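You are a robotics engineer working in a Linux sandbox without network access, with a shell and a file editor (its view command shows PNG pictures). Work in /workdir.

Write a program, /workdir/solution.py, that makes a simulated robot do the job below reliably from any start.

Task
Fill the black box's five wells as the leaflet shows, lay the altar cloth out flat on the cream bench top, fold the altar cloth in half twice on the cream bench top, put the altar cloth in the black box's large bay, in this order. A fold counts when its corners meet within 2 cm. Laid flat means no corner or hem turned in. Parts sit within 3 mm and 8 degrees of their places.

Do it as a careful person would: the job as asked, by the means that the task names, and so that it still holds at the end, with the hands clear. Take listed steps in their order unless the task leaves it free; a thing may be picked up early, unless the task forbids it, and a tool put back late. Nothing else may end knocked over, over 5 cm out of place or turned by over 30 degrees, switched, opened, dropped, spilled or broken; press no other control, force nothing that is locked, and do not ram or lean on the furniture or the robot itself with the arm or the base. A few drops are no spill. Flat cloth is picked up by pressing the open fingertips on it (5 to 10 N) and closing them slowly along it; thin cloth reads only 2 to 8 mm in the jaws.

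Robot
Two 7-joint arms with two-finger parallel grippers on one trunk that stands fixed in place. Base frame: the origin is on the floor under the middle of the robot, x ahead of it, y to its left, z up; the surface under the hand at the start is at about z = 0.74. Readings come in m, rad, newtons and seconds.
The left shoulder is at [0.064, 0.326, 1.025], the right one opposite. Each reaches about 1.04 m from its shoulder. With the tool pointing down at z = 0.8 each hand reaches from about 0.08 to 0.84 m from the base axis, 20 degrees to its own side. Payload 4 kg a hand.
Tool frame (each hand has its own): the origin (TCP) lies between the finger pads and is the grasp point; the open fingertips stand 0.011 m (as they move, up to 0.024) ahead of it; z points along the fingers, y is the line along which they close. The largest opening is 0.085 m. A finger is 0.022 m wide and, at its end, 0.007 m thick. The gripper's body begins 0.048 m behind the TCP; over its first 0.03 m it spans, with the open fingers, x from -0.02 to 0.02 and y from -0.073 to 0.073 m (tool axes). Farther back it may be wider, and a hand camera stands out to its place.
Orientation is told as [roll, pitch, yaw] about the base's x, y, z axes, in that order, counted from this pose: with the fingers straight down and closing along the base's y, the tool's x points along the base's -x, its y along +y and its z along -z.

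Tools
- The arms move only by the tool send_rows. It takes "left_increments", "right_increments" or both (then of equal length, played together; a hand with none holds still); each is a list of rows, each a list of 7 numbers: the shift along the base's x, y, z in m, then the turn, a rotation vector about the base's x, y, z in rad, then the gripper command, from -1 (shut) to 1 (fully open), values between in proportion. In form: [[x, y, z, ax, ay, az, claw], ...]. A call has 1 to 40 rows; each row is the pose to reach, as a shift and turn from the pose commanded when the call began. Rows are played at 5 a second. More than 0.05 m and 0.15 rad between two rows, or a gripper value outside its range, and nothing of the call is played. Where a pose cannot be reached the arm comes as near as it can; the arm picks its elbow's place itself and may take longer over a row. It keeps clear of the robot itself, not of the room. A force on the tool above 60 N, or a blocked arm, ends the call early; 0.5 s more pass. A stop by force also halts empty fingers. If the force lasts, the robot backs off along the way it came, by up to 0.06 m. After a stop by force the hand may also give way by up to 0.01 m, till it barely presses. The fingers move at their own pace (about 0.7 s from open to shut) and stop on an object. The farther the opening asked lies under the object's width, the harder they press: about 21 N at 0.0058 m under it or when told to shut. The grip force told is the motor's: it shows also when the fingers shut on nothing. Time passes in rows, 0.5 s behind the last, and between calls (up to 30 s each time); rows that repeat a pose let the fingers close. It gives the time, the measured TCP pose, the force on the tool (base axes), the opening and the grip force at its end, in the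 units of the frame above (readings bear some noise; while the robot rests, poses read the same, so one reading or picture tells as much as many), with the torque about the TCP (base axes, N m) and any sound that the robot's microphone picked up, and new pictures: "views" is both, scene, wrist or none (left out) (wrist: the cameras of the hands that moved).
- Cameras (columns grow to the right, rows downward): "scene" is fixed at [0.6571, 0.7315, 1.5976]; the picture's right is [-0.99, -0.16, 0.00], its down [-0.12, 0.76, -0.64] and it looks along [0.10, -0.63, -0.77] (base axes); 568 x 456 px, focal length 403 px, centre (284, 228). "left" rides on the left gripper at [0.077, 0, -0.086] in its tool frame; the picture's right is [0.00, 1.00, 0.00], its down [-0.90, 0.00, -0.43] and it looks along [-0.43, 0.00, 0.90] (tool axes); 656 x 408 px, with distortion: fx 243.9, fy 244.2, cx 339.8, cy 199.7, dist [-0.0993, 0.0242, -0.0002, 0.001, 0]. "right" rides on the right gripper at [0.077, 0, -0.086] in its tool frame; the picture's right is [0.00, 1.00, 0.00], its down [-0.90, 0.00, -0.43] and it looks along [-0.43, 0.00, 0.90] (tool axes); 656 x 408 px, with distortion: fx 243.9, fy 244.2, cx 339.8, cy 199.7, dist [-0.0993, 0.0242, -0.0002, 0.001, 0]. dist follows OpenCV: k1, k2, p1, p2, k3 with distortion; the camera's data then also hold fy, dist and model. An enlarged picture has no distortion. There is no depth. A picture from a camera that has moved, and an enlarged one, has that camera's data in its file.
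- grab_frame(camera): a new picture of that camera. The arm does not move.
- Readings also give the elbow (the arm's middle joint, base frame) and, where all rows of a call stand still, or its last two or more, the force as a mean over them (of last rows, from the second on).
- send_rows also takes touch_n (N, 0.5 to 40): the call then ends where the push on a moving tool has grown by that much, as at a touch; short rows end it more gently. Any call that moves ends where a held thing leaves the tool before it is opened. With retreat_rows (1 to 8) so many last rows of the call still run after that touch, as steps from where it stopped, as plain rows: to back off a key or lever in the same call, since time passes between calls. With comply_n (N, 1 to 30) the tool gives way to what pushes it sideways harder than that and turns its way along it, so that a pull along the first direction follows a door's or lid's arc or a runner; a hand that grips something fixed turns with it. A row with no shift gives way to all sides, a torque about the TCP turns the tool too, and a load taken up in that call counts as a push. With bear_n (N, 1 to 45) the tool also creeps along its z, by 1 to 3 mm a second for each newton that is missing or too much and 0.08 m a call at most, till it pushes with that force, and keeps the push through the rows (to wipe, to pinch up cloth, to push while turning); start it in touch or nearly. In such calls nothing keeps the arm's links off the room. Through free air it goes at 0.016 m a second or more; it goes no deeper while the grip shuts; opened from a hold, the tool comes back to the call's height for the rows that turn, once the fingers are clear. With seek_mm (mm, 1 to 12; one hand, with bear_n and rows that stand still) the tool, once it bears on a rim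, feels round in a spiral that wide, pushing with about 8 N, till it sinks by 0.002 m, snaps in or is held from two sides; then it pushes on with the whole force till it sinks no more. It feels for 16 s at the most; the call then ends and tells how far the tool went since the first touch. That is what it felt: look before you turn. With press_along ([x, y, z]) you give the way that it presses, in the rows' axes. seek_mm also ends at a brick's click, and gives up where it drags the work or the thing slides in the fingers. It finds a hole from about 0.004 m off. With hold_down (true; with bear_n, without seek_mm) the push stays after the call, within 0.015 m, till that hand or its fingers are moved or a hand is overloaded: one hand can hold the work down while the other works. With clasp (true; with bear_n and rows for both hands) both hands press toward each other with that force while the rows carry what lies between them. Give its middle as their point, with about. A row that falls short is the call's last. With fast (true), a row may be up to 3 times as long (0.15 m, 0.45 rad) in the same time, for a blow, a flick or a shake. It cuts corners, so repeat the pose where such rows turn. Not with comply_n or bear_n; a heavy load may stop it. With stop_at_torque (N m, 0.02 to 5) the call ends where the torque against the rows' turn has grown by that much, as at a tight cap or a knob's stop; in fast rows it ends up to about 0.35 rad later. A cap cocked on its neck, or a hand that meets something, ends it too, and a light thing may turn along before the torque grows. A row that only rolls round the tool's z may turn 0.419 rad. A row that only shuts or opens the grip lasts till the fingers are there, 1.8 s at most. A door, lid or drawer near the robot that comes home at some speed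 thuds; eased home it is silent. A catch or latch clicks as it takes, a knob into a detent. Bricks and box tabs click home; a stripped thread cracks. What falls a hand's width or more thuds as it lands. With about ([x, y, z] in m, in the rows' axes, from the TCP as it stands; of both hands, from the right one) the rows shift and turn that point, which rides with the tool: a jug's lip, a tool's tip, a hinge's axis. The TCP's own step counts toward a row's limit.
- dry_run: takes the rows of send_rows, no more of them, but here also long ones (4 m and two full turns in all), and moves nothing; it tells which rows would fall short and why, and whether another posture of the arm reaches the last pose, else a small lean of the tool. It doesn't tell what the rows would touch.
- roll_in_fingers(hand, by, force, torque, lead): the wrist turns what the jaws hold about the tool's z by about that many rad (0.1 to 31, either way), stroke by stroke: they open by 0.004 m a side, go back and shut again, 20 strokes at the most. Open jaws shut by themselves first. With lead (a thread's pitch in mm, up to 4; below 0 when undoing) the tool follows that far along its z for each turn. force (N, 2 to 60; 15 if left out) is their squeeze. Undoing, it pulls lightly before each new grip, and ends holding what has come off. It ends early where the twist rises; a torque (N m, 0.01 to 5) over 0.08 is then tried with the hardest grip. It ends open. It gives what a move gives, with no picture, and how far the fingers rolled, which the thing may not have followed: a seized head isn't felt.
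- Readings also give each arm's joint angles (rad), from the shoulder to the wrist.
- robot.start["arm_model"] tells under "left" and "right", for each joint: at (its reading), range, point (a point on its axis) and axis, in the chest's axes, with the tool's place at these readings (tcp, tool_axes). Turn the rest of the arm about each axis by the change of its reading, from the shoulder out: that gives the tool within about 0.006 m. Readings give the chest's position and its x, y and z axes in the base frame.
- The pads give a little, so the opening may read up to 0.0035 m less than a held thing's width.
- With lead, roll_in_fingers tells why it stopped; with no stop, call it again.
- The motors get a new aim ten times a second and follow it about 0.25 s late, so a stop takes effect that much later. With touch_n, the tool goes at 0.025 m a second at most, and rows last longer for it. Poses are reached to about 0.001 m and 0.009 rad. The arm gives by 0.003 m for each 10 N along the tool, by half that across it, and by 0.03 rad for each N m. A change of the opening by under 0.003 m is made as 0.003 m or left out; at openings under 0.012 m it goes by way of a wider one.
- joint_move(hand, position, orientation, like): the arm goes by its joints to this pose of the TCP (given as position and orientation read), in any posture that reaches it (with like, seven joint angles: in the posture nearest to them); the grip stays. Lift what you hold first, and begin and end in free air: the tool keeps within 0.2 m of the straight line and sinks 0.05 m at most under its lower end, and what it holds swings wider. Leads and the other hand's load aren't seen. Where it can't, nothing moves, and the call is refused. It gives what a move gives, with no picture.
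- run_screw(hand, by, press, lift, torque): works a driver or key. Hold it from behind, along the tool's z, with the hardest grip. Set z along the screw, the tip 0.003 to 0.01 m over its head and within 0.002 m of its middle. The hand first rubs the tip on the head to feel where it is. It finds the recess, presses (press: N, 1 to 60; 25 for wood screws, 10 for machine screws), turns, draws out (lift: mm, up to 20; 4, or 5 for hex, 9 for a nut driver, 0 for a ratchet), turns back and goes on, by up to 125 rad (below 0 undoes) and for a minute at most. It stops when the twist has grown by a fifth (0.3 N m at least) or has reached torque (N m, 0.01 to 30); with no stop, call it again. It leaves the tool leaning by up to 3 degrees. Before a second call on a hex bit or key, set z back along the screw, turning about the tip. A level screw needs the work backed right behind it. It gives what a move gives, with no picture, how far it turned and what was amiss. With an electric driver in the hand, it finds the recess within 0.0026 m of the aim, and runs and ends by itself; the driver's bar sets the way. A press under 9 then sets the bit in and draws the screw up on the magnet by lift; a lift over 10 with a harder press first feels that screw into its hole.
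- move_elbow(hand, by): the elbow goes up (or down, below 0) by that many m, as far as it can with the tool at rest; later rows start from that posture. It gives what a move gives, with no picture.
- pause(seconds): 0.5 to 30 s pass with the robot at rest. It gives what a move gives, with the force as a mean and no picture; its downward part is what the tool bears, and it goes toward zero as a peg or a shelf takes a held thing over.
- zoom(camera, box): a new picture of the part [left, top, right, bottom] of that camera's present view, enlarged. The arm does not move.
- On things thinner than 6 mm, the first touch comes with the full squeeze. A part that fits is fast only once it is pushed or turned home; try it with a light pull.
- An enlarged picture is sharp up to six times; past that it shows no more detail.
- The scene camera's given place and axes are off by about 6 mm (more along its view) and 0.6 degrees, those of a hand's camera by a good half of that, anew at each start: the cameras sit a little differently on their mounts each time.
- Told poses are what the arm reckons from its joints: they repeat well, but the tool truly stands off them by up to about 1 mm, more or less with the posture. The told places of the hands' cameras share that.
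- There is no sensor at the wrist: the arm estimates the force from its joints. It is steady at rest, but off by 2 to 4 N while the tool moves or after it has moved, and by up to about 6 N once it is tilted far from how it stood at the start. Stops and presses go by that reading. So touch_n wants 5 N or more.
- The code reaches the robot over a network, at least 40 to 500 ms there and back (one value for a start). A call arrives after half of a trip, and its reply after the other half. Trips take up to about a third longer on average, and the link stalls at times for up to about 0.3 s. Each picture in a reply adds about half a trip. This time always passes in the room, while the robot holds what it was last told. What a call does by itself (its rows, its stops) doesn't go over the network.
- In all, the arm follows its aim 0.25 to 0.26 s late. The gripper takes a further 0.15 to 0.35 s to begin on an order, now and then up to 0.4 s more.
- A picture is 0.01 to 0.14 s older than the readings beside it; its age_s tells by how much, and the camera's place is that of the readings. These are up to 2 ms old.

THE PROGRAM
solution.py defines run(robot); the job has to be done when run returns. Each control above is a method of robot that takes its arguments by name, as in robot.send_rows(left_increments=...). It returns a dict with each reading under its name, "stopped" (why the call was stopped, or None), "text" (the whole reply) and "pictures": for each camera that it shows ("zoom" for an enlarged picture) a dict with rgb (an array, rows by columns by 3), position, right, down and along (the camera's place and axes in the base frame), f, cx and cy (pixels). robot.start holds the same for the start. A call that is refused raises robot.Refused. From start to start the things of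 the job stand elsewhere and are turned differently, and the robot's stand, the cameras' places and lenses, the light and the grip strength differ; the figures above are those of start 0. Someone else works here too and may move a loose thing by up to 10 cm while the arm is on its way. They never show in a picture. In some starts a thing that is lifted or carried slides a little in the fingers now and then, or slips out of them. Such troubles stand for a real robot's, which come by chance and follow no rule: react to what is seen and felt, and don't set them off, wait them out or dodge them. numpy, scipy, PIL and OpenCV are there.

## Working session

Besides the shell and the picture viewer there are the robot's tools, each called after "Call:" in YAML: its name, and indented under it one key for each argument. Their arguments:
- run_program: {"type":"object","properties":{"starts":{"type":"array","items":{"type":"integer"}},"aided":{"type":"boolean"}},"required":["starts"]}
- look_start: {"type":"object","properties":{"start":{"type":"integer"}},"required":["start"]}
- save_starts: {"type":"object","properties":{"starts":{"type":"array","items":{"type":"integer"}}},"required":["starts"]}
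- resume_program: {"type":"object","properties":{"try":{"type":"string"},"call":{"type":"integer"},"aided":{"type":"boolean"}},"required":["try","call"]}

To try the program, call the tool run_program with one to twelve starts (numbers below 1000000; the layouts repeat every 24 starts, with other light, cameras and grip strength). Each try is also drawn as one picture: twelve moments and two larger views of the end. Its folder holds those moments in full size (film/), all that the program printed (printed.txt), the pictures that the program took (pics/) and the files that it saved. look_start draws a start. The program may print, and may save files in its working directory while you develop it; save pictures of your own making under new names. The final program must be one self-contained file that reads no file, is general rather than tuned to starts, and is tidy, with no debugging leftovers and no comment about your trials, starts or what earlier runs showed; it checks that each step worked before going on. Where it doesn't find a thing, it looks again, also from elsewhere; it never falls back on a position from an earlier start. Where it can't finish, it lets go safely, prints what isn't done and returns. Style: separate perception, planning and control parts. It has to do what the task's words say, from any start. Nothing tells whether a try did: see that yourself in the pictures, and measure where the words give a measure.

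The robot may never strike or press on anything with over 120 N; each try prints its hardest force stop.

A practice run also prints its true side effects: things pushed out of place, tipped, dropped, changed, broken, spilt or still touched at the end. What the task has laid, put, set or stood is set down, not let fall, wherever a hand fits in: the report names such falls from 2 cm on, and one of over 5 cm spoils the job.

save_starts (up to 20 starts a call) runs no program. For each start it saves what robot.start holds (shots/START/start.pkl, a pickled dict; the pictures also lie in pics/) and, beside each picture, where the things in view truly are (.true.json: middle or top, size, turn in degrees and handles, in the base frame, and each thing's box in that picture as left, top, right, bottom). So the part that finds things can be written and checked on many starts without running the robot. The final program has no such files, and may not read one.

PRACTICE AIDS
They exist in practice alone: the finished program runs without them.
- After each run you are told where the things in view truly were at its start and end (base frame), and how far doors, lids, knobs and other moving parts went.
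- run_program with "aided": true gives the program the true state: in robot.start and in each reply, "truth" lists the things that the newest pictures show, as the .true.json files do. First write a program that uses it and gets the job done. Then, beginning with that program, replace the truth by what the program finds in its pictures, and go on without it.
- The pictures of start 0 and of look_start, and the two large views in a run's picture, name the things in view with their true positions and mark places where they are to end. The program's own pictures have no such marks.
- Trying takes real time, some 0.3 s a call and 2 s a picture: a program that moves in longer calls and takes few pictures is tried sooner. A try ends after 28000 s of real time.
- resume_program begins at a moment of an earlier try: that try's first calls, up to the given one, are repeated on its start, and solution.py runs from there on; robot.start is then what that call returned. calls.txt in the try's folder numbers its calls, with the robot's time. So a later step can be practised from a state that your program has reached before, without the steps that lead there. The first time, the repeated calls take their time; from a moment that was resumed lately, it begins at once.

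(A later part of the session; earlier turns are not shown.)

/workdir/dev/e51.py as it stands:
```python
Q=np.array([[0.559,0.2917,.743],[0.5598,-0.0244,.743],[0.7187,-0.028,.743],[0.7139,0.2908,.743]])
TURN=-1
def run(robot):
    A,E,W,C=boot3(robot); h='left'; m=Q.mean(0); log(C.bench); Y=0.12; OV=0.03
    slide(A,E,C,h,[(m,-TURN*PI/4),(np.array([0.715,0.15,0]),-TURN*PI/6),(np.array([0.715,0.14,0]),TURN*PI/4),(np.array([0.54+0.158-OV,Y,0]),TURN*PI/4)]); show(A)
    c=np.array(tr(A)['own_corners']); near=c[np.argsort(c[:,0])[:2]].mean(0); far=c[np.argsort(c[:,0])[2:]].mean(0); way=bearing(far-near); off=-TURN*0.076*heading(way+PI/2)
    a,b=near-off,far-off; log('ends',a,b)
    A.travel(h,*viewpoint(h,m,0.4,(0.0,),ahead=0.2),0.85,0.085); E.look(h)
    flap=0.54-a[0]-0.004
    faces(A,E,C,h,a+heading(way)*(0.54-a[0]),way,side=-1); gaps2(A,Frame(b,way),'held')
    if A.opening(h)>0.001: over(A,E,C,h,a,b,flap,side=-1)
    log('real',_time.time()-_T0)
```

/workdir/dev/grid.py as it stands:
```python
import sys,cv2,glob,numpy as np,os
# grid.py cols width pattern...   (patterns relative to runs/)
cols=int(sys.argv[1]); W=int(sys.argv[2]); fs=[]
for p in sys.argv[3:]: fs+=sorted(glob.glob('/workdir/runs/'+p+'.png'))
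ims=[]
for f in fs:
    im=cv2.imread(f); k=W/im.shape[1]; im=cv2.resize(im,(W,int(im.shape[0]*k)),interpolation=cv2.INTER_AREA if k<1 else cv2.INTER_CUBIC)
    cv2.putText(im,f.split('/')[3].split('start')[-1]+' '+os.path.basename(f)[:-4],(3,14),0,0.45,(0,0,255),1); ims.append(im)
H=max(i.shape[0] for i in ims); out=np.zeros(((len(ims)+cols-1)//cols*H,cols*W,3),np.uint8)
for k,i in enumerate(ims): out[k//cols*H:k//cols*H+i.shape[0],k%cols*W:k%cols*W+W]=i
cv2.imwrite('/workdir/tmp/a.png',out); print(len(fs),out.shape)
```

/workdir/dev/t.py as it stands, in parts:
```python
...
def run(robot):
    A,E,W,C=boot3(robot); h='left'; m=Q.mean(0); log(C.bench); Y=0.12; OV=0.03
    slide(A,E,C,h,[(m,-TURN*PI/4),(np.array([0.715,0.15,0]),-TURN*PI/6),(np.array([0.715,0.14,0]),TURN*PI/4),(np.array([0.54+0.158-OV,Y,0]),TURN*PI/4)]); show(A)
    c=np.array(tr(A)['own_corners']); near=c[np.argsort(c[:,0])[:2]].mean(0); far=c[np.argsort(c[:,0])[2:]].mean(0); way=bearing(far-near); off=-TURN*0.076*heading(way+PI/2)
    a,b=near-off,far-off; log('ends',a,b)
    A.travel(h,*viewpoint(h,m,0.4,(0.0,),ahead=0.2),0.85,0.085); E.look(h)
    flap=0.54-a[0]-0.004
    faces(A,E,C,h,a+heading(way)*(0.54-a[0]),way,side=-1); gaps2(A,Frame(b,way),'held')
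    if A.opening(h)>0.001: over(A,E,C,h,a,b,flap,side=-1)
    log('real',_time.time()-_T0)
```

```bash
cd /workdir; cat src/f2_plan_cloth*
```

```text
# ======================================================================================
# Planning: the cloth
# ======================================================================================

TOUCH_Z = 0.765     # of the TCP when the fingertips stand on the bench
HELD_BELOW = 0.018  # from the TCP down to the pinched cloth
TIGHT, ROOMY = 0.004, 0.02  # reach to spare for a move to be made now, and for one that is only foreseen
CORNER_INSET, CORNER_LEAN, TAUT_SPAN, WIPE_INSET = 0.035, 0.35, 0.245, 0.028


@dataclass(frozen=True)
class Sweep:
    """How held cloth is lifted and laid down again."""
    lift: tuple       # the held line's shift toward the trailing side, and its height, before it travels
    waypoints: tuple  # its distance from where it ends, its height, the hands' tilt, and their further swing for reach
    lead: float       # the laid cloth reaches from this far before the held line
    trail: float      # to this far behind it
    width: float
    border: float     # bench left free before it


HANG = Sweep((0.0, 1.0), ((0.4, 1.2, 0.3, 1.1), (0.36, 1.12, 0.3, 1.0), (0.2, 0.95, 0.3, 0.8), (0.05, 0.81, 0.15, 0.5),
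                          (0.0, 0.773, 0.0, 0.5)), 0.03, 0.39, 0.22, 0.05)
SPREAD = Sweep((0.0, 0.95), ((0.3, 1.075, 0.5, 1.0), (0.28, 1.035, 0.5, 1.0), (0.16, 0.915, 0.4, 0.8),
                             (0.05, 0.805, 0.15, 0.4), (0.0, 0.771, 0.0, 0.3)), 0.025, 0.291, 0.316, 0.025)
FIRST_FOLD = Sweep((0.0, 0.9), ((0.19, 0.935, 0.0, 0.5), (0.175, 0.905, 0.0, 0.5), (0.12, 0.845, 0.0, 0.4),
                                (0.05, 0.795, 0.0, 0.3), (0.0, 0.772, 0.0, 0.2)), 0.016, 0.142, 0.316, 0.02)
SECOND_FOLD = Sweep((0.0, 0.85), ((0.22, 0.92, 0.0, 0.5), (0.21, 0.90, 0.3, 0.4), (0.12, 0.865, 0.3, 0.3),
                                  (0.0, 0.783, 0.3, 0.2)), 0.0, 0.155, 0.158, 0.04)
STOW = Sweep((0.1, 0.955), ((0.16, 0.955, 0.0, 0.5), (0.16, 0.909, 0.3, 0.4), (0.12, 0.879, 0.3, 0.3),
                            (0.05, 0.824, 0.3, 0.2), (0.0, 0.784, 0.3, 0.1)), 0.015, 0.145, 0.158, 0.0)


def tipped(way, angle):
    """The turn that swings downward fingers toward this bearing."""
    return turn(-angle * heading(way + PI / 2))


def hands_apart(poses):
    """Whether the two arms with their hands and cameras keep clear of each other, uncrossed."""
    if len(poses) < 2:
        return True
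    balls = []
    for hand in HANDS:
        at, axes = poses[hand]
        wrist = at - WRIST_TO_TCP * axes[:, 2]
        elbow = wrist - FOREARM * forearm_way(wrist - SHOULDER[hand])
        balls.append(np.vstack([np.linspace(wrist, elbow, 6), np.linspace(elbow, SHOULDER[hand], 7)[1:3],
                                at - np.outer((0.05, 0.12, 0.18, 0.24), axes[:, 2]), at + axes @ CAMERA_SEAT]))
    radii = np.array([0.053] * 8 + [0.04, 0.042, 0.048, 0.048, 0.03])
    gaps = np.linalg.norm(balls[0][:, None] - balls[1], axis=-1) - radii[:, None] - radii
    return gaps.min() > 0 and balls[0][0, 1] > balls[1][0, 1] - 0.04


@dataclass
class Pinch:
    """Where the fingers gather a ridge of cloth, the bearing of the ridge on the camera's side and the lean along it."""
    point: np.ndarray
    facing: float
    lean: float

    def pose(self, z=TOUCH_Z):
        return at_height(self.point, z), tool(self.facing, self.lean)


def pinches_along(hand, point, ridge, leans, margin):
    """The pinches in reach whose fingers lean along the ridge by these angles; the camera stays on the upper side."""
    options = [Pinch(point, wrap(ridge + flip), lean * np.cos(flip)) for lean in leans for flip in (0.0, PI)]
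    return [pinch for pinch in options if pinch.lean > -0.2 and reaches(hand, *pinch.pose(), margin)]


@dataclass
class Hold:
    """The pinches {hand: Pinch} that hold the cloth, and a frame on their line that heads the way it is to trail."""
    pinches: dict
    line: Frame

    def poses(self, line, z, tilt, slack, margin):
        """The hands' poses with the held line brought to `line` at this height, or None."""
        poses = {}
        for hand, pinch in self.pinches.items():
            point = line.point(*self.line.local(pinch.point), z - HELD_BELOW)
            held = -HELD_BELOW * pinch.pose()[1][2]
            axes = tipped(line.yaw, tilt) @ tool(pinch.facing + line.yaw - self.line.yaw, pinch.lean)
            swings = (tipped(bearing(point - SHOULDER[hand]), swing) @ axes for swing in np.arange(0, slack + 0.01, 0.1))
            poses[hand] = next(((point - swung @ held, swung) for swung in swings
                                if spare_reach(hand, point - swung @ held, swung) > margin), None)
            if not poses[hand]:
                return None
        return poses if hands_apart(poses) else None

    def route(self, goal, sweep, margin):
        """The hands' poses from the lift on until the cloth is laid with its held line on `goal`, or None."""
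        back, top, tilt, slack = sweep.waypoints[0]
        swing, lifted = wrap(goal.yaw - self.line.yaw), self.line.point(sweep.lift[0], 0, 0)
        stations = [(Frame((1 - share) * lifted + share * goal.point(back, 0, 0), self.line.yaw + share * swing),
                     top if share else sweep.lift[1], share * tilt, slack)
                    for share in np.linspace(0, 1, 3 + int(abs(swing) / 0.45))[:-1]]
        stations += [(Frame(goal.point(back, 0, 0), goal.yaw), *rest) for back, *rest in sweep.waypoints]
        route = []
        for station in reversed(stations):
            route.insert(0, self.poses(*station, margin))
            if not route[0]:
                return None
        return route


def footprint(goal, sweep, trail=None):
    """The laid cloth's corners, counter-clockwise from the left end of the held side."""
    lead, trail, half = -sweep.lead, trail or sweep.trail, sweep.width / 2
    return np.array([goal.point(*corner, goal.origin[2]) for corner in ((lead, half), (lead, -half), (trail, -half), (trail, half))])


class Layout:
    """Plans where on the bench the cloth is worked, so that each later step stays in reach."""

    def __init__(self, bench, box, box_hand, usual):
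        """With `usual`, only the leans of the hands that suit each step best are tried."""
        self.bench, self.box, self.box_hand, self.usual = bench, box, box_hand, usual
        self.places, self.foreseen = {}, {}

    def leans(self, best, others):
        return best if self.usual else best + others

    def is_free(self, quad):
        """Whether the four-sided patch lies on the bench's front half, with room for the hands beside the box."""
        rim = np.vstack([np.linspace(a, b, 8) for a, b in zip(quad, np.roll(quad, 1, 0))])
        wells = np.array([well_of(self.box, part) for part in PARTS])
        aheads = self.bench.local(rim)[:, 0]
        return (0.01 < aheads.min() and aheads.max() < 0.38 and box_clearance(self.box, rim).min() > 0.04
                and np.linalg.norm(rim[:, None] - wells, axis=-1).min() > 0.11)

    def is_clear(self, point):
        """Whether fingertips can press here: on the bench beside the box, or well inside its bay."""
        return (0.012 < self.bench.local(point)[0] < 0.38 and box_clearance(self.box, point) > 0.05
                or np.abs(self.box.local(point)).max() < BAY_HALF - 0.055)

    def goals(self, sweep):
        """Free places for the held line, those first that lie near the robot with the cloth trailing away from it."""
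        if sweep not in self.places:
            options, depth = [], sweep.lead + sweep.trail
            for quarter, ahead, left in itertools.product(range(4), (0.0, 0.035, 0.08), np.arange(-0.6, 0.61, 0.03)):
                way = self.bench.yaw + quarter * PI / 2
                middle = self.bench.point(sweep.border + ahead + (sweep.width if quarter % 2 else depth) / 2, left, BENCH_Z)
                goal = Frame(middle + (sweep.lead - depth / 2) * heading(way), way)
                if self.is_free(footprint(goal, sweep, max(sweep.trail, sweep.waypoints[1][0]))):
                    options.append((abs(middle[1]) + 2 * ahead + 0.2 * abs(wrap(way)), goal))
            self.places[sweep] = [goal for _, goal in sorted(options, key=lambda option: option[0])]
        return self.places[sweep]

    def allows(self, step, quad):
        """Whether a later step could be planned, with reach to spare, for cloth that lies on this patch."""
        key = step, quad.round(3).tobytes()
        if key not in self.foreseen:
            self.foreseen[key] = bool(step(self, quad, ROOMY))
        return self.foreseen[key]

    def lay(self, hold, sweep, margin, then=None):
        """A goal and the route that lays the held cloth there, such that the step `then` can follow; or None."""
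        if hold.poses(hold.line, sweep.lift[1], 0.0, sweep.waypoints[0][3], margin):
            for goal in self.goals(sweep):
                route = hold.route(goal, sweep, margin)
                if route and (not then or self.allows(then, footprint(goal, sweep))):
                    return goal, route
        return None

    def landing(self, point):
        """Places where hanging cloth can be set down, the nearest to this point first."""
        spots = self.bench.grid([0.1], np.arange(-0.5, 0.51, 0.03), BENCH_Z)[0]
        return sorted(spots, key=lambda spot: span(spot, point) + (box_clearance(self.box, spot) < 0.18))

    # ---- spreading

    def corner_pinches(self, hand, corner):
        point = corner.point + CORNER_INSET * heading(corner.inward)
        return [pinch for askew in (0.0, 0.5, -0.5) if self.is_clear(point) for pinch in
                pinches_along(hand, point, corner.inward + askew, (CORNER_LEAN, 0.1, 0.6, -0.35, -0.6), TIGHT)]

    @staticmethod
    def squared(pinches, corners, width):
        """The hold on two corners, counter-clockwise {hand: Corner}, as it is once their edge is this wide."""
        first, second = (pinches[hand].point for hand in corners)
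        line, square = Frame((first + second) / 2, bearing(second - first) + PI / 2), {}
        for (hand, corner), side in zip(corners.items(), (1, -1)):
            flipped = np.cos(pinches[hand].facing - corner.inward) < 0
            square[hand] = Pinch(line.point(0, side * width / 2, 0), line.yaw - side * PI / 4 + PI * flipped,
                                 0.0 if flipped else CORNER_LEAN)
        return Hold(square, line)

    def spread(self, first, second):
        """Which hand takes which of two neighbouring corners, and how: ({hand: Corner}, {hand: Pinch}) or None."""
        for hands in sorted(itertools.permutations(HANDS), key=lambda hands: (second.point - first.point)[1] * OUTWARD[hands[0]]):
            corners = dict(zip(hands, (first, second)))
            for pair in itertools.product(*(self.corner_pinches(hand, corners[hand])[:4] for hand in hands)):
                pinches = dict(zip(hands, pair))
                hold = self.squared(pinches, corners, TAUT_SPAN)
                if (hands_apart({hand: pinch.pose() for hand, pinch in pinches.items()})
                        and all(turns_freely(hand, pinches[hand], hold.pinches[hand]) for hand in hands)
                        and hold.poses(hold.line, 0.86, 0.0, 0.6, TIGHT) and self.lay_flat(hold)):
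                    return corners, pinches
        return None

    def choose_pair(self, outline, attempt):
        """The most promising spread. Later attempts draw lots between close ones, so that none repeats for ever."""
        corners, lots = [corner for corner in outline.corners() if corner.merit > 0.5], np.random.default_rng(attempt)
        pairs = [(first, second) for first, second in zip(corners, corners[1:] + corners[:1])
                 if 0.19 < span(first.point, second.point) < CLOTH_SIDE + 0.015 and outline.area > 0.4 * CLOTH_SIDE ** 2]
        pairs.sort(key=lambda pair: -pair[0].merit - pair[1].merit - 0.1 * attempt * lots.random()
                   - 0.2 * np.sin(self.bench.yaw - bearing(pair[1].point - pair[0].point)))
        return next(filter(None, itertools.starmap(self.spread, pairs)), None)

    def choose_one(self, outline, attempt):
        """The hold on a corner, or failing that on any clear place, with the goal and route that lay the cloth out."""
        lots = np.random.default_rng(attempt)
        corners = sorted(outline.corners(), key=lambda corner: -corner.merit - 0.1 * attempt * lots.random())
        inside = [Corner(outline.middle + share * (point - outline.middle), bearing(outline.middle - point), 0.0)
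                  for share in (0.3, 0.7) for point in outline.points[::30]]
        for corner in corners + inside:
            for hand in sorted(HANDS, key=lambda hand: span(corner.point, SHOULDER[hand])):
                for pinch in self.corner_pinches(hand, corner)[:1]:
                    hold = Hold({hand: pinch}, Frame(pinch.point, corner.inward))
                    plan = self.lay(hold, HANG, TIGHT)
                    if plan:
                        return hold, *plan
        return None

    def wipe(self, hand, corner, goal):
        """The poses that slide the corner under the fingertips until it lies like the goal, or None."""
        ends = [end.point + WIPE_INSET * heading(end.inward) for end in (corner, goal)]
        swing, poses = np.clip(wrap(goal.inward - corner.inward), -1.2, 1.2), []
        for share in np.linspace(0, 1, 4):
            at = at_height((1 - share) * ends[0] + share * ends[1], TOUCH_Z)
            away, facing = bearing(at - SHOULDER[hand]), bearing(ends[0] - SHOULDER[hand]) + (share - 0.5) * swing
            leaning = (tipped(away, lean) @ tool(facing) for lean in (0.25, 0.38, 0.5, 0.65, 0.8) if self.is_clear(at))
            poses.append(next(((at, axes) for axes in leaning if reaches(hand, at, axes, TIGHT)), None))
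        return poses if all(poses) else None

    def wipes(self, moves):
        """Hands for the first of these moves (corner, goal) that one can make, and for a second along with it."""
        options = [(hand, self.wipe(hand, *move), move[0]) for move in moves
                   for hand in sorted(HANDS, key=lambda hand: -OUTWARD[hand] * (move[1].point - moves[0][1].point)[1]
                                      + 0.01 * span(move[1].point, SHOULDER[hand]))]
        options = [option for option in options if option[1]]
        for first, second in itertools.combinations(options, 2):
            if first[2] is options[0][2] and first[2] is not second[2] and first[0] != second[0] and all(
                    hands_apart({first[0]: one, second[0]: other}) for one, other in zip(first[1], second[1])):
                return {first[0]: first[1], second[0]: second[1]}
        return {options[0][0]: options[0][1]} if options else None

    def draw_out(self, outline):
        """The wipe that draws the plainest corner out of the heap, along the bench and clear of its edge."""
        for corner in sorted(outline.corners(), key=lambda corner: -corner.merit)[:3]:
            left = self.bench.local(outline.middle)[1]
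            side = np.sign(self.bench.local(corner.point)[1] - left)
            for length in (0.3, 0.25, 0.2):
                goal = self.bench.point(0.16, left + side * length, BENCH_Z)
                wipes = self.wipes([(corner, Corner(goal, bearing(outline.middle - goal), 1.0))])
                if wipes:
                    return wipes
        return None

    def square_up(self, outline):
        """The wipes that bring the outline's four corners toward a square that can be folded."""
        corners = outline.four_corners()
        if not corners:
            return None
        points = np.array([corner.point for corner in corners])
        near = self.bench.local(points.mean(0))[1]
        for left in sorted(np.arange(-0.6, 0.61, 0.015), key=lambda left: abs(left - near)):
            square = footprint(Frame(self.bench.point(SPREAD.border + SPREAD.lead, left, BENCH_Z), self.bench.yaw), SPREAD)
            if self.is_free(square) and self.allows(Layout.first_fold, square):
                square = in_order_of(points, square)
                outward = (square - square.mean(0)) / span(square[0], square.mean(0))
                gains = ((square - points) * outward).sum(1) + 0.3 * np.linalg.norm(square - points, axis=1)
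                return self.wipes([(corners[k], Corner(square[k] + 0.006 * outward[k], bearing(-outward[k]), 1.0))
                                   for k in np.argsort(-gains) if gains[k] > -0.01 or gains[k] == gains.max()])
        return None

    def lay_flat(self, hold):
        return self.lay(hold, SPREAD, TIGHT, Layout.first_fold)

    # ---- folding

    @staticmethod
    def holds_across(ends, insets, leans, shift, margin):
        """The two-hand holds on the line between these ends; each hand's leans count inward. The half that comes
        to lie on top takes the shorter way round the crease, so the line is shifted toward it."""
        way = bearing(ends[1] - ends[0])
        orders = sorted(itertools.permutations(HANDS), key=lambda hands: np.sin(way) * OUTWARD[hands[0]])
        for hands, trailing in itertools.product(orders, (way + PI / 2, way - PI / 2)):
            line = np.array(ends) + shift * heading(trailing)
            options = [pinches_along(hand, end + inset * heading(inward), inward, choice, margin)[:2]
                       for hand, end, inset, inward, choice in zip(hands, line, insets, (way, way + PI), leans)]
            for pair in itertools.product(*options):
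                if hands_apart({hand: pinch.pose() for hand, pinch in zip(hands, pair)}):
                    yield Hold(dict(zip(hands, pair)), Frame(line.mean(0), trailing))

    def first_fold(self, quad, margin):
        """The hold, goal and route that fold the flat cloth, or None."""
        middles, leans = (quad + np.roll(quad, -1, 0)) / 2, self.leans((0.35, 0.5), (0.15, -0.1, -0.35))
        holds = [hold for k in (0, 1) for hold in self.holds_across(middles[k::2], (0.026, 0.026), (leans, leans), 0.003, margin)]
        for hold in sorted(holds, key=lambda hold: -np.cos(hold.line.yaw - self.bench.yaw)):
            plan = self.lay(hold, FIRST_FOLD, margin, Layout.second_fold)
            if plan:
                return hold, *plan
        return None

    def second_fold(self, quad, margin):
        """The same for the halved cloth, whose crease runs between its first two corners. The crease's hand comes first."""
        ends = (quad[0] + quad[1]) / 2, (quad[2] + quad[3]) / 2
        leans = (0.5, 0.6), self.leans((0.08, -0.05), (0.3, -0.2))
        for hold in self.holds_across(ends, (0.018, 0.02), leans, 0.003, margin):
            plan = self.lay(hold, SECOND_FOLD, margin, Layout.stow)
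            if plan:
                return hold, *plan
        return None

    def stow(self, quad, margin):
        """The hold on the last crease, between the first two corners, and the goal and route into the bay; or None."""
        hand, way = self.box_hand, bearing(quad[1] - quad[0]) + PI / 2
        point = (quad[0] + quad[1]) / 2 + 0.032 * heading(way)
        for pinch in pinches_along(hand, point, way + PI / 2, self.leans((0.0,), (0.3, -0.3, 0.55, -0.55)), margin + 0.03):
            hold = Hold({hand: pinch}, Frame(point, way))
            plan = self.into_bay(hold, margin)
            if plan:
                return hold, *plan
        return None

    def into_bay(self, hold, margin):
        """The cloth never leads toward the wells, where the hand would meet the parts."""
        ways = self.box.yaw + np.array([0.0, PI / 2, -PI / 2])
        for way in sorted(ways, key=lambda way: abs(wrap(way - hold.line.yaw))):
            goal = Frame(self.box.origin - (STOW.trail - STOW.lead) / 2 * heading(way), way)
            route = hold.route(goal, STOW, margin)
            if route:
                return goal, route
        return None


def turns_freely(hand, before, after):
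    """Whether the wrist gets from one pinch's facing to the other's the short way round."""
    return abs(free_facing(hand, *before.pose(), before.facing) - free_facing(hand, *after.pose(), after.facing)) < PI
```

```bash
cd /workdir; sed -i 's/off=-TURN\*0.076/off=TURN*0.076/' dev/e51.py; cat dev/x2.py dev/e51.py > dev/t.py; dev/b.sh t; cat src/a_head.py src/b_reach.py src/c_control.py src/g_eyes.py src/z_dev.py
```

```text
"""Altar kit: fill the five wells, lay the cloth flat, fold it twice and put it in the bay."""
import functools
import itertools
from dataclasses import dataclass

import cv2
import numpy as np
from scipy.optimize import least_squares
from scipy.spatial.transform import Rotation

PI = np.pi
UP = np.array([0.0, 0.0, 1.0])
HANDS = ("left", "right")
BENCH_Z = 0.74
FULL_OPEN = 0.085


class Failed(Exception):
    """A step cannot be finished."""


# ======================================================================================
# Geometry
# ======================================================================================

def turn(vector):
    return cv2.Rodrigues(np.array(vector, float))[0]


def heading(angle):
    return np.array([np.cos(angle), np.sin(angle), 0.0])


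def bearing(vector):
    return float(np.arctan2(vector[1], vector[0]))


def wrap(angle, period=2 * PI):
    return (angle + period / 2) % period - period / 2


def unit(vector):
    return np.asarray(vector, float) / np.linalg.norm(vector)


def at_height(point, z):
    return np.array([point[0], point[1], z])


def span(a, b):
    """Horizontal distance."""
    return float(np.hypot(a[0] - b[0], a[1] - b[1]))


@dataclass
class Frame:
    """A level frame: a point, and the bearing of its first axis."""
    origin: np.ndarray
    yaw: float

    def point(self, ahead, left, z):
        return at_height(self.origin + ahead * heading(self.yaw) + left * heading(self.yaw + PI / 2), z)

    def local(self, points):
        """(ahead, left) of these points."""
        return (np.asarray(points) - self.origin) @ np.column_stack([heading(self.yaw), heading(self.yaw + PI / 2)])

    def grid(self, aheads, lefts, z):
        return (at_height(self.origin, z) + np.asarray(aheads)[:, None, None] * heading(self.yaw)
                + np.asarray(lefts)[None, :, None] * heading(self.yaw + PI / 2))


TOOL_DOWN = np.diag([-1.0, 1.0, -1.0])


def tool(facing, lean=0.0, side=0.0):
    """Tool axes with the camera on the side `facing`. The fingers swing from straight down
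    toward that side by `lean`, and then about the level facing axis toward its left by `side`."""
    return turn(UP * facing) @ turn([side, 0, 0]) @ turn([0, -lean, 0]) @ turn(UP * PI) @ TOOL_DOWN


def swing_and_facing(axes):
    """Split tool axes into the least swing from straight down and the facing before it."""
    normal = np.array([axes[1, 2], -axes[0, 2], 0.0])
    size = np.linalg.norm(normal)
    swing = normal / size * np.arctan2(size, -axes[2, 2]) if size > 1e-9 else np.zeros(3)
    return swing, bearing(turn(-swing) @ axes[:, 0])


# ======================================================================================
# Planning: reach
# ======================================================================================

SHOULDER = {"left": np.array([0.06, 0.33, 1.025]), "right": np.array([0.06, -0.33, 1.025])}
OUTWARD = {"left": 1.0, "right": -1.0}
WRIST_TO_TCP, UPPER_ARM, FOREARM = 0.3095, 0.42, 0.314
CAMERA_SEAT = np.array([0.077, 0.0, -0.086])
PLUMB_LEAN = 0.445  # the lean at which a hand's camera looks straight down


def nearer_hand(point):
    return min(HANDS, key=lambda hand: span(point, SHOULDER[hand]))


def rest_pose(hand):
    return SHOULDER[hand] + [0.38, 0.1 * OUTWARD[hand], 0.0], tool(0.0, 0.2)


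def wrist_offset(hand, at, axes):
    return at - WRIST_TO_TCP * axes[:, 2] - SHOULDER[hand]


def forearm_bearing(hand, at, axes):
    return bearing(wrist_offset(hand, at, axes) + 0.05 * heading(0.0)) - 0.25 * OUTWARD[hand]


def free_facing(hand, at, axes, facing):
    """The same facing, counted within the last joint's range."""
    middle = forearm_bearing(hand, at, axes)
    return middle + wrap(facing - middle)


def forearm_way(wrist):
    """The forearm's direction, elbow up, with the wrist at this offset from the shoulder."""
    length, level = np.linalg.norm(wrist), np.hypot(wrist[0], wrist[1])
    dip = np.arccos(np.clip((length ** 2 + FOREARM ** 2 - UPPER_ARM ** 2) / (2 * length * FOREARM), -1, 1))
    slope = np.arctan2(wrist[2], level) - dip
    return np.array([wrist[0] / level * np.cos(slope), wrist[1] / level * np.cos(slope), np.sin(slope)])


def spare_reach(hand, at, axes):
    """The room in metres that the pose leaves to the arm's nearest limit; below 0 it is out of reach."""
    wrist = wrist_offset(hand, at, axes)
    length = np.linalg.norm(wrist)
    if length > UPPER_ARM + FOREARM:
        return UPPER_ARM + FOREARM - 0.004 - length
    bend = np.arccos(np.clip(forearm_way(wrist) @ axes[:, 2], -1, 1))
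    twist = abs(wrap(swing_and_facing(axes)[1] - forearm_bearing(hand, at, axes)))
    return min(UPPER_ARM + FOREARM - 0.004 - length, length - 0.27, 0.2 * (2.0 - bend), 0.2 * (2.6 - twist))


def easy_posture(hand, at):
    inward = -OUTWARD[hand] * bearing(at - SHOULDER[hand])
    return [inward - 0.4, 0.6, -0.6, 1.4, 0.3, 1.5, -0.4]


def viewpoint(hand, target, distance, facings, leans=(PLUMB_LEAN, 0.6, 0.75, 0.9, 1.05, 1.2), ahead=0.0):
    """The first pose in reach whose camera has the target at this distance, `ahead` rad above its axis."""
    for lean, facing in itertools.product(leans, facings):
        axes = tool(facing, lean)
        slant = lean - PLUMB_LEAN + ahead
        camera = target + distance * (np.cos(slant) * UP - np.sin(slant) * heading(facing))
        at = camera - axes @ CAMERA_SEAT
        if spare_reach(hand, at, axes) > 0.005:
            return at, axes
    return None


# ======================================================================================
# Control: the arms
# ======================================================================================


@dataclass
class Step:
    """A waypoint of one hand. What is None stays as it is."""
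    at: object = None
    axes: object = None
    opening: object = None
    rows: int = 1


class Arms:
    """Moves the hands through absolute poses and keeps the latest readings."""

    def __init__(self, robot):
        self.robot = robot
        self.reading = robot.start
        self.asked = {hand: FULL_OPEN if self.opening(hand) > 0.08 else 0.0 if self.opening(hand) < 0.01
                      else self.opening(hand) for hand in HANDS}

    def place(self, hand):
        return np.array(self.reading[hand + "_position"], float)

    def axes(self, hand):
        return Rotation.from_euler("xyz", self.reading[hand + "_orientation"]).as_matrix() @ TOOL_DOWN

    def opening(self, hand):
        return self.reading[hand + "_opening"]

    def force(self, hand):
        return np.array(self.reading[hand + "_contact_force"], float)

    def poses(self, paths, speed=0.048, spin=0.14):
        """One pose for each row and hand. The hands pass their waypoints together, and each
        wrist turns the way that stays clear of its last joint's end."""
        now, poses = {}, {hand: [] for hand in paths}
        for hand in paths:
            swing, facing = swing_and_facing(self.axes(hand))
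            now[hand] = np.r_[self.place(hand), swing, free_facing(hand, self.place(hand), self.axes(hand), facing),
                              self.asked[hand]]
        for steps in itertools.zip_longest(*paths.values(), fillvalue=Step()):
            goal, count = {}, 1
            for hand, step in zip(paths, steps):
                new = now[hand].copy()
                if step.at is not None:
                    new[:3] = step.at
                if step.axes is not None:
                    new[3:6], facing = swing_and_facing(step.axes)
                    new[6] = free_facing(hand, new[:3], step.axes, facing)
                if step.opening is not None:
                    new[7] = step.opening
                change = new - now[hand]
                angle = np.linalg.norm(change[3:6] + UP * change[6]) * (1 + 0.4 * np.linalg.norm(new[3:6]))
                count = max(count, step.rows, int(np.ceil(np.linalg.norm(change[:3]) / speed - 1e-6)),
                            int(np.ceil(angle / spin - 1e-6)))
                goal[hand] = new
            for hand in paths:
                for state in np.linspace(now[hand], goal[hand], count + 1)[1:]:
                    poses[hand].append((state[:3], turn(state[3:6]) @ tool(state[6]), state[7]))
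            now = goal
        return poses

    @staticmethod
    def _rows(poses, place, axes):
        return [[*map(float, at - place), *map(float, Rotation.from_matrix(to @ axes.T).as_rotvec()),
                 float(np.clip(2 * opening / FULL_OPEN - 1, -1, 1))] for at, to, opening in poses]

    def move(self, paths, speed=0.048, spin=0.14, **options):
        """Play the waypoints {hand: [Step]}. True if nothing stopped the call or fell short."""
        poses = self.poses(paths, speed, spin)
        base = {hand: (self.place(hand), self.axes(hand)) for hand in paths}
        total = len(next(iter(poses.values())))
        for first in range(0, total, 40):
            part = {hand: poses[hand][first:first + 40] for hand in paths}
            rows = {hand + "_increments": self._rows(part[hand], *base[hand]) for hand in paths}
            self.reading = self.robot.send_rows(**rows, **options)
            if self.reading["stopped"] or "out of reach" in self.reading["text"]:
                "changed by as much" in (self.reading["stopped"] or "") or log("stop", self.reading["stopped"], [l for l in self.reading["text"].split("\n") if "reach" in l])  # DEV
                return False
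            for hand in paths:
                base[hand], self.asked[hand] = part[hand][-1][:2], part[hand][-1][2]
        return True

    def go(self, hand, *steps, **options):
        return self.move({hand: list(steps)}, **options)

    def travel(self, hand, at, axes, height, opening=None):
        """Go to the pose by way of this height, or higher where either end lies higher."""
        here, steps = self.place(hand), []
        if here[2] < height - 0.005:
            steps.append(Step(at_height(here, height)))
        steps.append(Step(at_height(at, max(at[2], height)), axes, opening))
        if at[2] < height:
            steps.append(Step(at))
        return self.go(hand, *steps)

    def settle(self, hand, at, axes):
        """Take out what is left between the measured pose and the wanted one."""
        for _ in range(2):
            slant = np.linalg.norm(Rotation.from_matrix(axes @ self.axes(hand).T).as_rotvec())
            if np.linalg.norm(self.place(hand) - at) > 0.0004 or slant > 0.006:
                self.go(hand, Step(at, axes))

    def reset_posture(self, hand, at, axes):
        """Go by the joints into the elbow-up posture with the wrist mid-range."""
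        angles = Rotation.from_matrix(axes @ TOOL_DOWN).as_euler("xyz")
        self.reading = self.robot.joint_move(hand=hand, position=list(map(float, at)),
                                             orientation=list(map(float, angles)), like=easy_posture(hand, at))

    def wait(self, seconds):
        self.reading = self.robot.pause(seconds=seconds)


class Eyes:
    """Takes pictures with the hands' cameras and keeps what is known about these."""

    def __init__(self, robot, arms):
        self.robot, self.arms = robot, arms
        self.mount = {hand: np.zeros(6) for hand in HANDS}
        self.lens = {hand: robot.start["pictures"][hand] for hand in HANDS}
        self.white = {hand: bench_colour(self.lens[hand]["rgb"]) for hand in HANDS}
        self.seat = {}
        for hand in HANDS:
            view, axes = View(self.lens[hand]), arms.axes(hand)
            self.seat[hand] = axes.T @ (view.origin - arms.place(hand)), axes.T @ view.axes

    def view(self, hand, picture):
        return View(picture, self.mount[hand], self.white[hand])

    def expected(self, hand):
        """The camera as it stands now, without a new picture."""
        shift, axes = (self.arms.axes(hand) @ part for part in self.seat[hand])
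        return self.view(hand, {**self.lens[hand], "position": self.arms.place(hand) + shift,
                                "right": axes[:, 0], "down": axes[:, 1], "along": axes[:, 2]})

    def look(self, hand, rebalance=False):
        """A new picture. With `rebalance` the bench top in it sets the camera's white."""
        picture = self.robot.grab_frame(camera=hand)["pictures"][hand]
        if rebalance:
            self.white[hand] = bench_colour(picture["rgb"])
        return self.view(hand, picture)

    def close_up(self, hand, points, margin):
        """An enlarged picture that holds these points with a margin in metres round them."""
        camera = self.expected(hand)
        points = np.reshape(points, (-1, 3))
        pixels, margin = camera.project(points), margin / camera.pixel_size(points.mean(0))
        low, high = pixels.min(0) - margin, pixels.max(0) + margin
        half = min(max(np.max((high - low) / camera.size), 1 / 6), 1) * camera.size / 2
        middle = np.clip((low + high) / 2, half, camera.size - half)
        box = [int(v) for v in (*(middle - half), *(middle + half))]
        return self.view(hand, self.robot.zoom(camera=hand, box=box)["pictures"]["zoom"])
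import time as _time, pickle as _pickle
_T0=_time.time(); _ARMS=[None]
def log(*a):
    t=_ARMS[0].reading['time_s'] if _ARMS[0] else 0
    print('[%5.1f]'%t,*[np.round(x,4).tolist() if isinstance(x,(np.ndarray,float)) else x for x in a],flush=True)
def tr(A,name='altar cloth'):
    return {t['name']:t for t in A.reading.get('truth',[])}.get(name)
def show(A,tag=''):
    t=tr(A)
    if not t: log(tag,'no cloth truth'); return
    c=np.array(t['own_corners']); g=[(i,j,np.linalg.norm(c[i]-c[j])) for i in range(4) for j in range(i+1,4)]
    log(tag,'open',t['lies_open'],'top',t['top_z'],' '.join('(%.3f %.3f %.3f)'%tuple(p) for p in c),' '.join('%d%d:%.0f'%(i,j,1000*d) for i,j,d in g)); return c
def tell(A,part,pose=None,facing=0):
    t=tr(A,part.name)
    if not t: return ''
    if pose is None: return 'TRUE %s tilt %s yaw %s z %s'%(t['centre'],t.get('tilt'),t['yaw'],t['foot_top_z'])
    return 'TRUE d %s dz %.4f tilt %s'%(Frame(pose.foot,facing).local(np.array(t['centre'])).round(4).tolist(),t['foot_top_z'][0]-pose.foot[2],t.get('tilt'))
def boot(robot):
    r=robot.pause(seconds=0.5); g=lambda h:1.0 if r[h+'_opening']>0.08 else -1.0 if r[h+'_opening']<0.01 else r[h+'_opening']/0.0425-1
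    robot.start=robot.send_rows(left_increments=[[0,0,0,0,0,0,g('left')]],right_increments=[[0,0,0,0,0,0,g('right')]],views='wrist')
    A=Arms(robot); _ARMS[0]=A; E=Eyes(robot,A); t=tr(A,'cream bench top'); yaw=wrap(np.radians(t['yaw']),PI)
    top=np.array(t.get('top',t.get('centre'))); return A,E,Frame(heading(yaw)*(top@heading(yaw)-0.36),yaw)
DEBUG=False; STOP=0
def boot2(robot,lead=None):
    A,E,bench=boot(robot); W=Wells(A,E,bench); W.seated=set(PARTS); W.prepare()
    return A,E,W,Cloth(A,E,W)
MOUNTS={(0.77,-0.38):[0.0026, -0.0038, -0.0004, 0.002, -0.0033, -0.0024]}
def boot3(robot):
    A,E,bench=boot(robot); W=Wells(A,E,bench); W.seated=set(PARTS)
    T={t['name']:t for t in robot.grab_frame(camera='scene')['truth']}; bx=T['altar kit box']; by=np.radians(bx['yaw'])
    W.box=Frame(at_height(np.array(bx['centre'])-0.026*heading(by),0.745),by)
    E.mount['right']=np.array(MOUNTS[min(MOUNTS,key=lambda k:span(k,bx['centre']))])
    C=Cloth(A,E,W); C.place=np.array(T['altar cloth']['centre']); return A,E,W,C
```

Call:
resume_program:
  try: "049_start3"
  call: 131
  aided: true

```text
start 3: the program ran to its end; ended at 278 s after 25 calls; force stops 0; side effects: none; picture: runs/063_start3/film.png
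truly, at the start (base frame, m): altar kit box middle [0.769, -0.378, 0.757], turned -93.0 degrees; votive candle middle [0.592, -0.322, 0.769], turned -90.0 degrees; moon oil bottle middle [0.654, -0.118, 0.779], turned -130.0 degrees; rose salt jar middle [0.582, -0.438, 0.771], turned -107.0 degrees; jade point middle [0.616, -0.261, 0.776], turned -88.0 degrees; incense tube middle [0.617, -0.381, 0.772], turned -115.0 degrees; altar cloth middle [0.727, 0.349, 0.761], its own corners [[0.628, 0.423, 0.742], [0.646, 0.276, 0.741], [0.698, 0.228, 0.741], [0.849, 0.38, 0.741]], 33% lying open; cream bench top top [0.9, 0.05, 0.74], turned -180.0 degrees; black box's large bay top [0.77, -0.352, 0.744], turned 177.0 degrees
truly, at the end (base frame, m): altar kit box middle [0.769, -0.377, 0.757], turned -93.0 degrees; votive candle middle [0.844, -0.486, 0.781], turned -90.0 degrees; moon oil bottle middle [0.802, -0.483, 0.791], turned -128.0 degrees; rose salt jar middle [0.761, -0.481, 0.783], turned -107.0 degrees; jade point middle [0.721, -0.479, 0.788], turned -63.0 degrees; incense tube middle [0.681, -0.477, 0.784], turned -115.0 degrees; altar cloth middle [0.763, 0.124, 0.745], its own corners [[0.831, 0.056, 0.741], [0.838, 0.054, 0.744], [0.851, 0.055, 0.741], [0.827, 0.051, 0.742]], 28% lying open; cream bench top top [0.9, 0.05, 0.74], turned -180.0 degrees; black box's large bay top [0.771, -0.351, 0.744], turned 177.0 degrees; leaflet middle [1.053, -0.12, 0.873], turned -78.0 degrees
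[238.1] Frame(origin=array([0.54, 0.  , 0.  ]), yaw=np.float64(0.0))
[250.5] slid [0.6701, 0.1204, 0.7581] [0.2, -0.2, 6.5]
[251.6]  open 0.51 top 0.756 (0.831 0.057 0.741) (0.518 0.048 0.731) (0.515 0.046 0.731) (0.827 0.051 0.741) 01:313 02:316 03:7 12:4 13:309 23:312
[251.6] ends [0.5148, 0.123, 0.731] [0.8273, 0.13, 0.741]
[254.1] reach 0.0264
[261.2] under [-1.8, -1.6, 0.8]
[262.9] raised [-1.5, -2.4, 3.3]
[265.3] shut 0.0031 [-0.1, -1.4, 7.2]
[265.3]    held (1 -73 1) (-316 -72 7) (-321 -76 9) (-4 -79 1) maxgap 322 top 0.764
[268.9] apex 0.0027
[268.9]    apex (1 -73 1) (-214 -23 132) (-210 -44 144) (-4 -79 1) maxgap 257 top 0.906
[271.9] down [-0.0278, 0.0008] 0.0031
[271.9]    down (1 -73 1) (-14 -66 41) (-8 -73 45) (-3 -78 1) maxgap 45 top 0.792
[274.2]    opened (2 -74 1) (9 -76 4) (22 -75 1) (-2 -79 2) maxgap 24 top 0.766
[277.9]    end (2 -74 1) (9 -76 4) (22 -75 1) (-2 -79 2) maxgap 24 top 0.766
[277.9] real 150.8811
```

```bash
cd /workdir; ls runs/063_start3/pics | head -40; python3 dev/grid.py 3 600 '063_start3/pics/1[345]*[tm]'
```

```text
166_zoom.json
166_zoom.png
168_left.json
168_left.png
168_right.json
168_right.png
169_scene.json
169_scene.png
177_left.json
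177_left.png
179_left.json
179_left.png
181_zoom.json
181_zoom.png
183_zoom.json
183_zoom.png
186_zoom.json
186_zoom.png
188_left.json
188_left.png
190_left.json
190_left.png
193_zoom.json
193_zoom.pngTraceback (most recent call last):
  File "/workdir/dev/grid.py", line 9, in <module>
    H=max(i.shape[0] for i in ims); out=np.zeros(((len(ims)+cols-1)//cols*H,cols*W,3),np.uint8)
ValueError: max() iterable argument is empty
```

View /workdir/tmp/a.png

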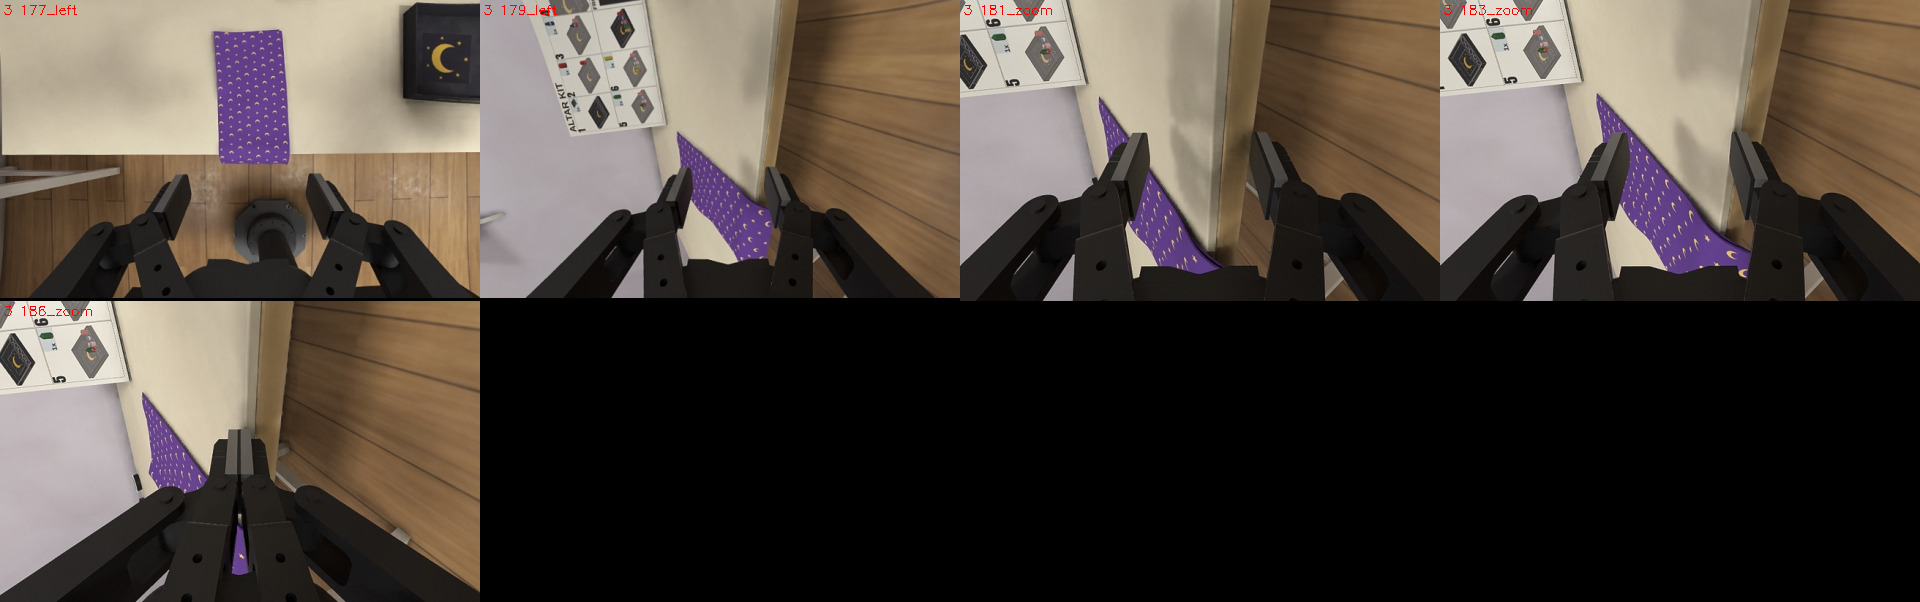

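```bash
cd /workdir; python3 dev/grid.py 3 600 '063_start3/pics/1[789]*[tm]'
```

```text
8 (1128, 1800, 3)
```

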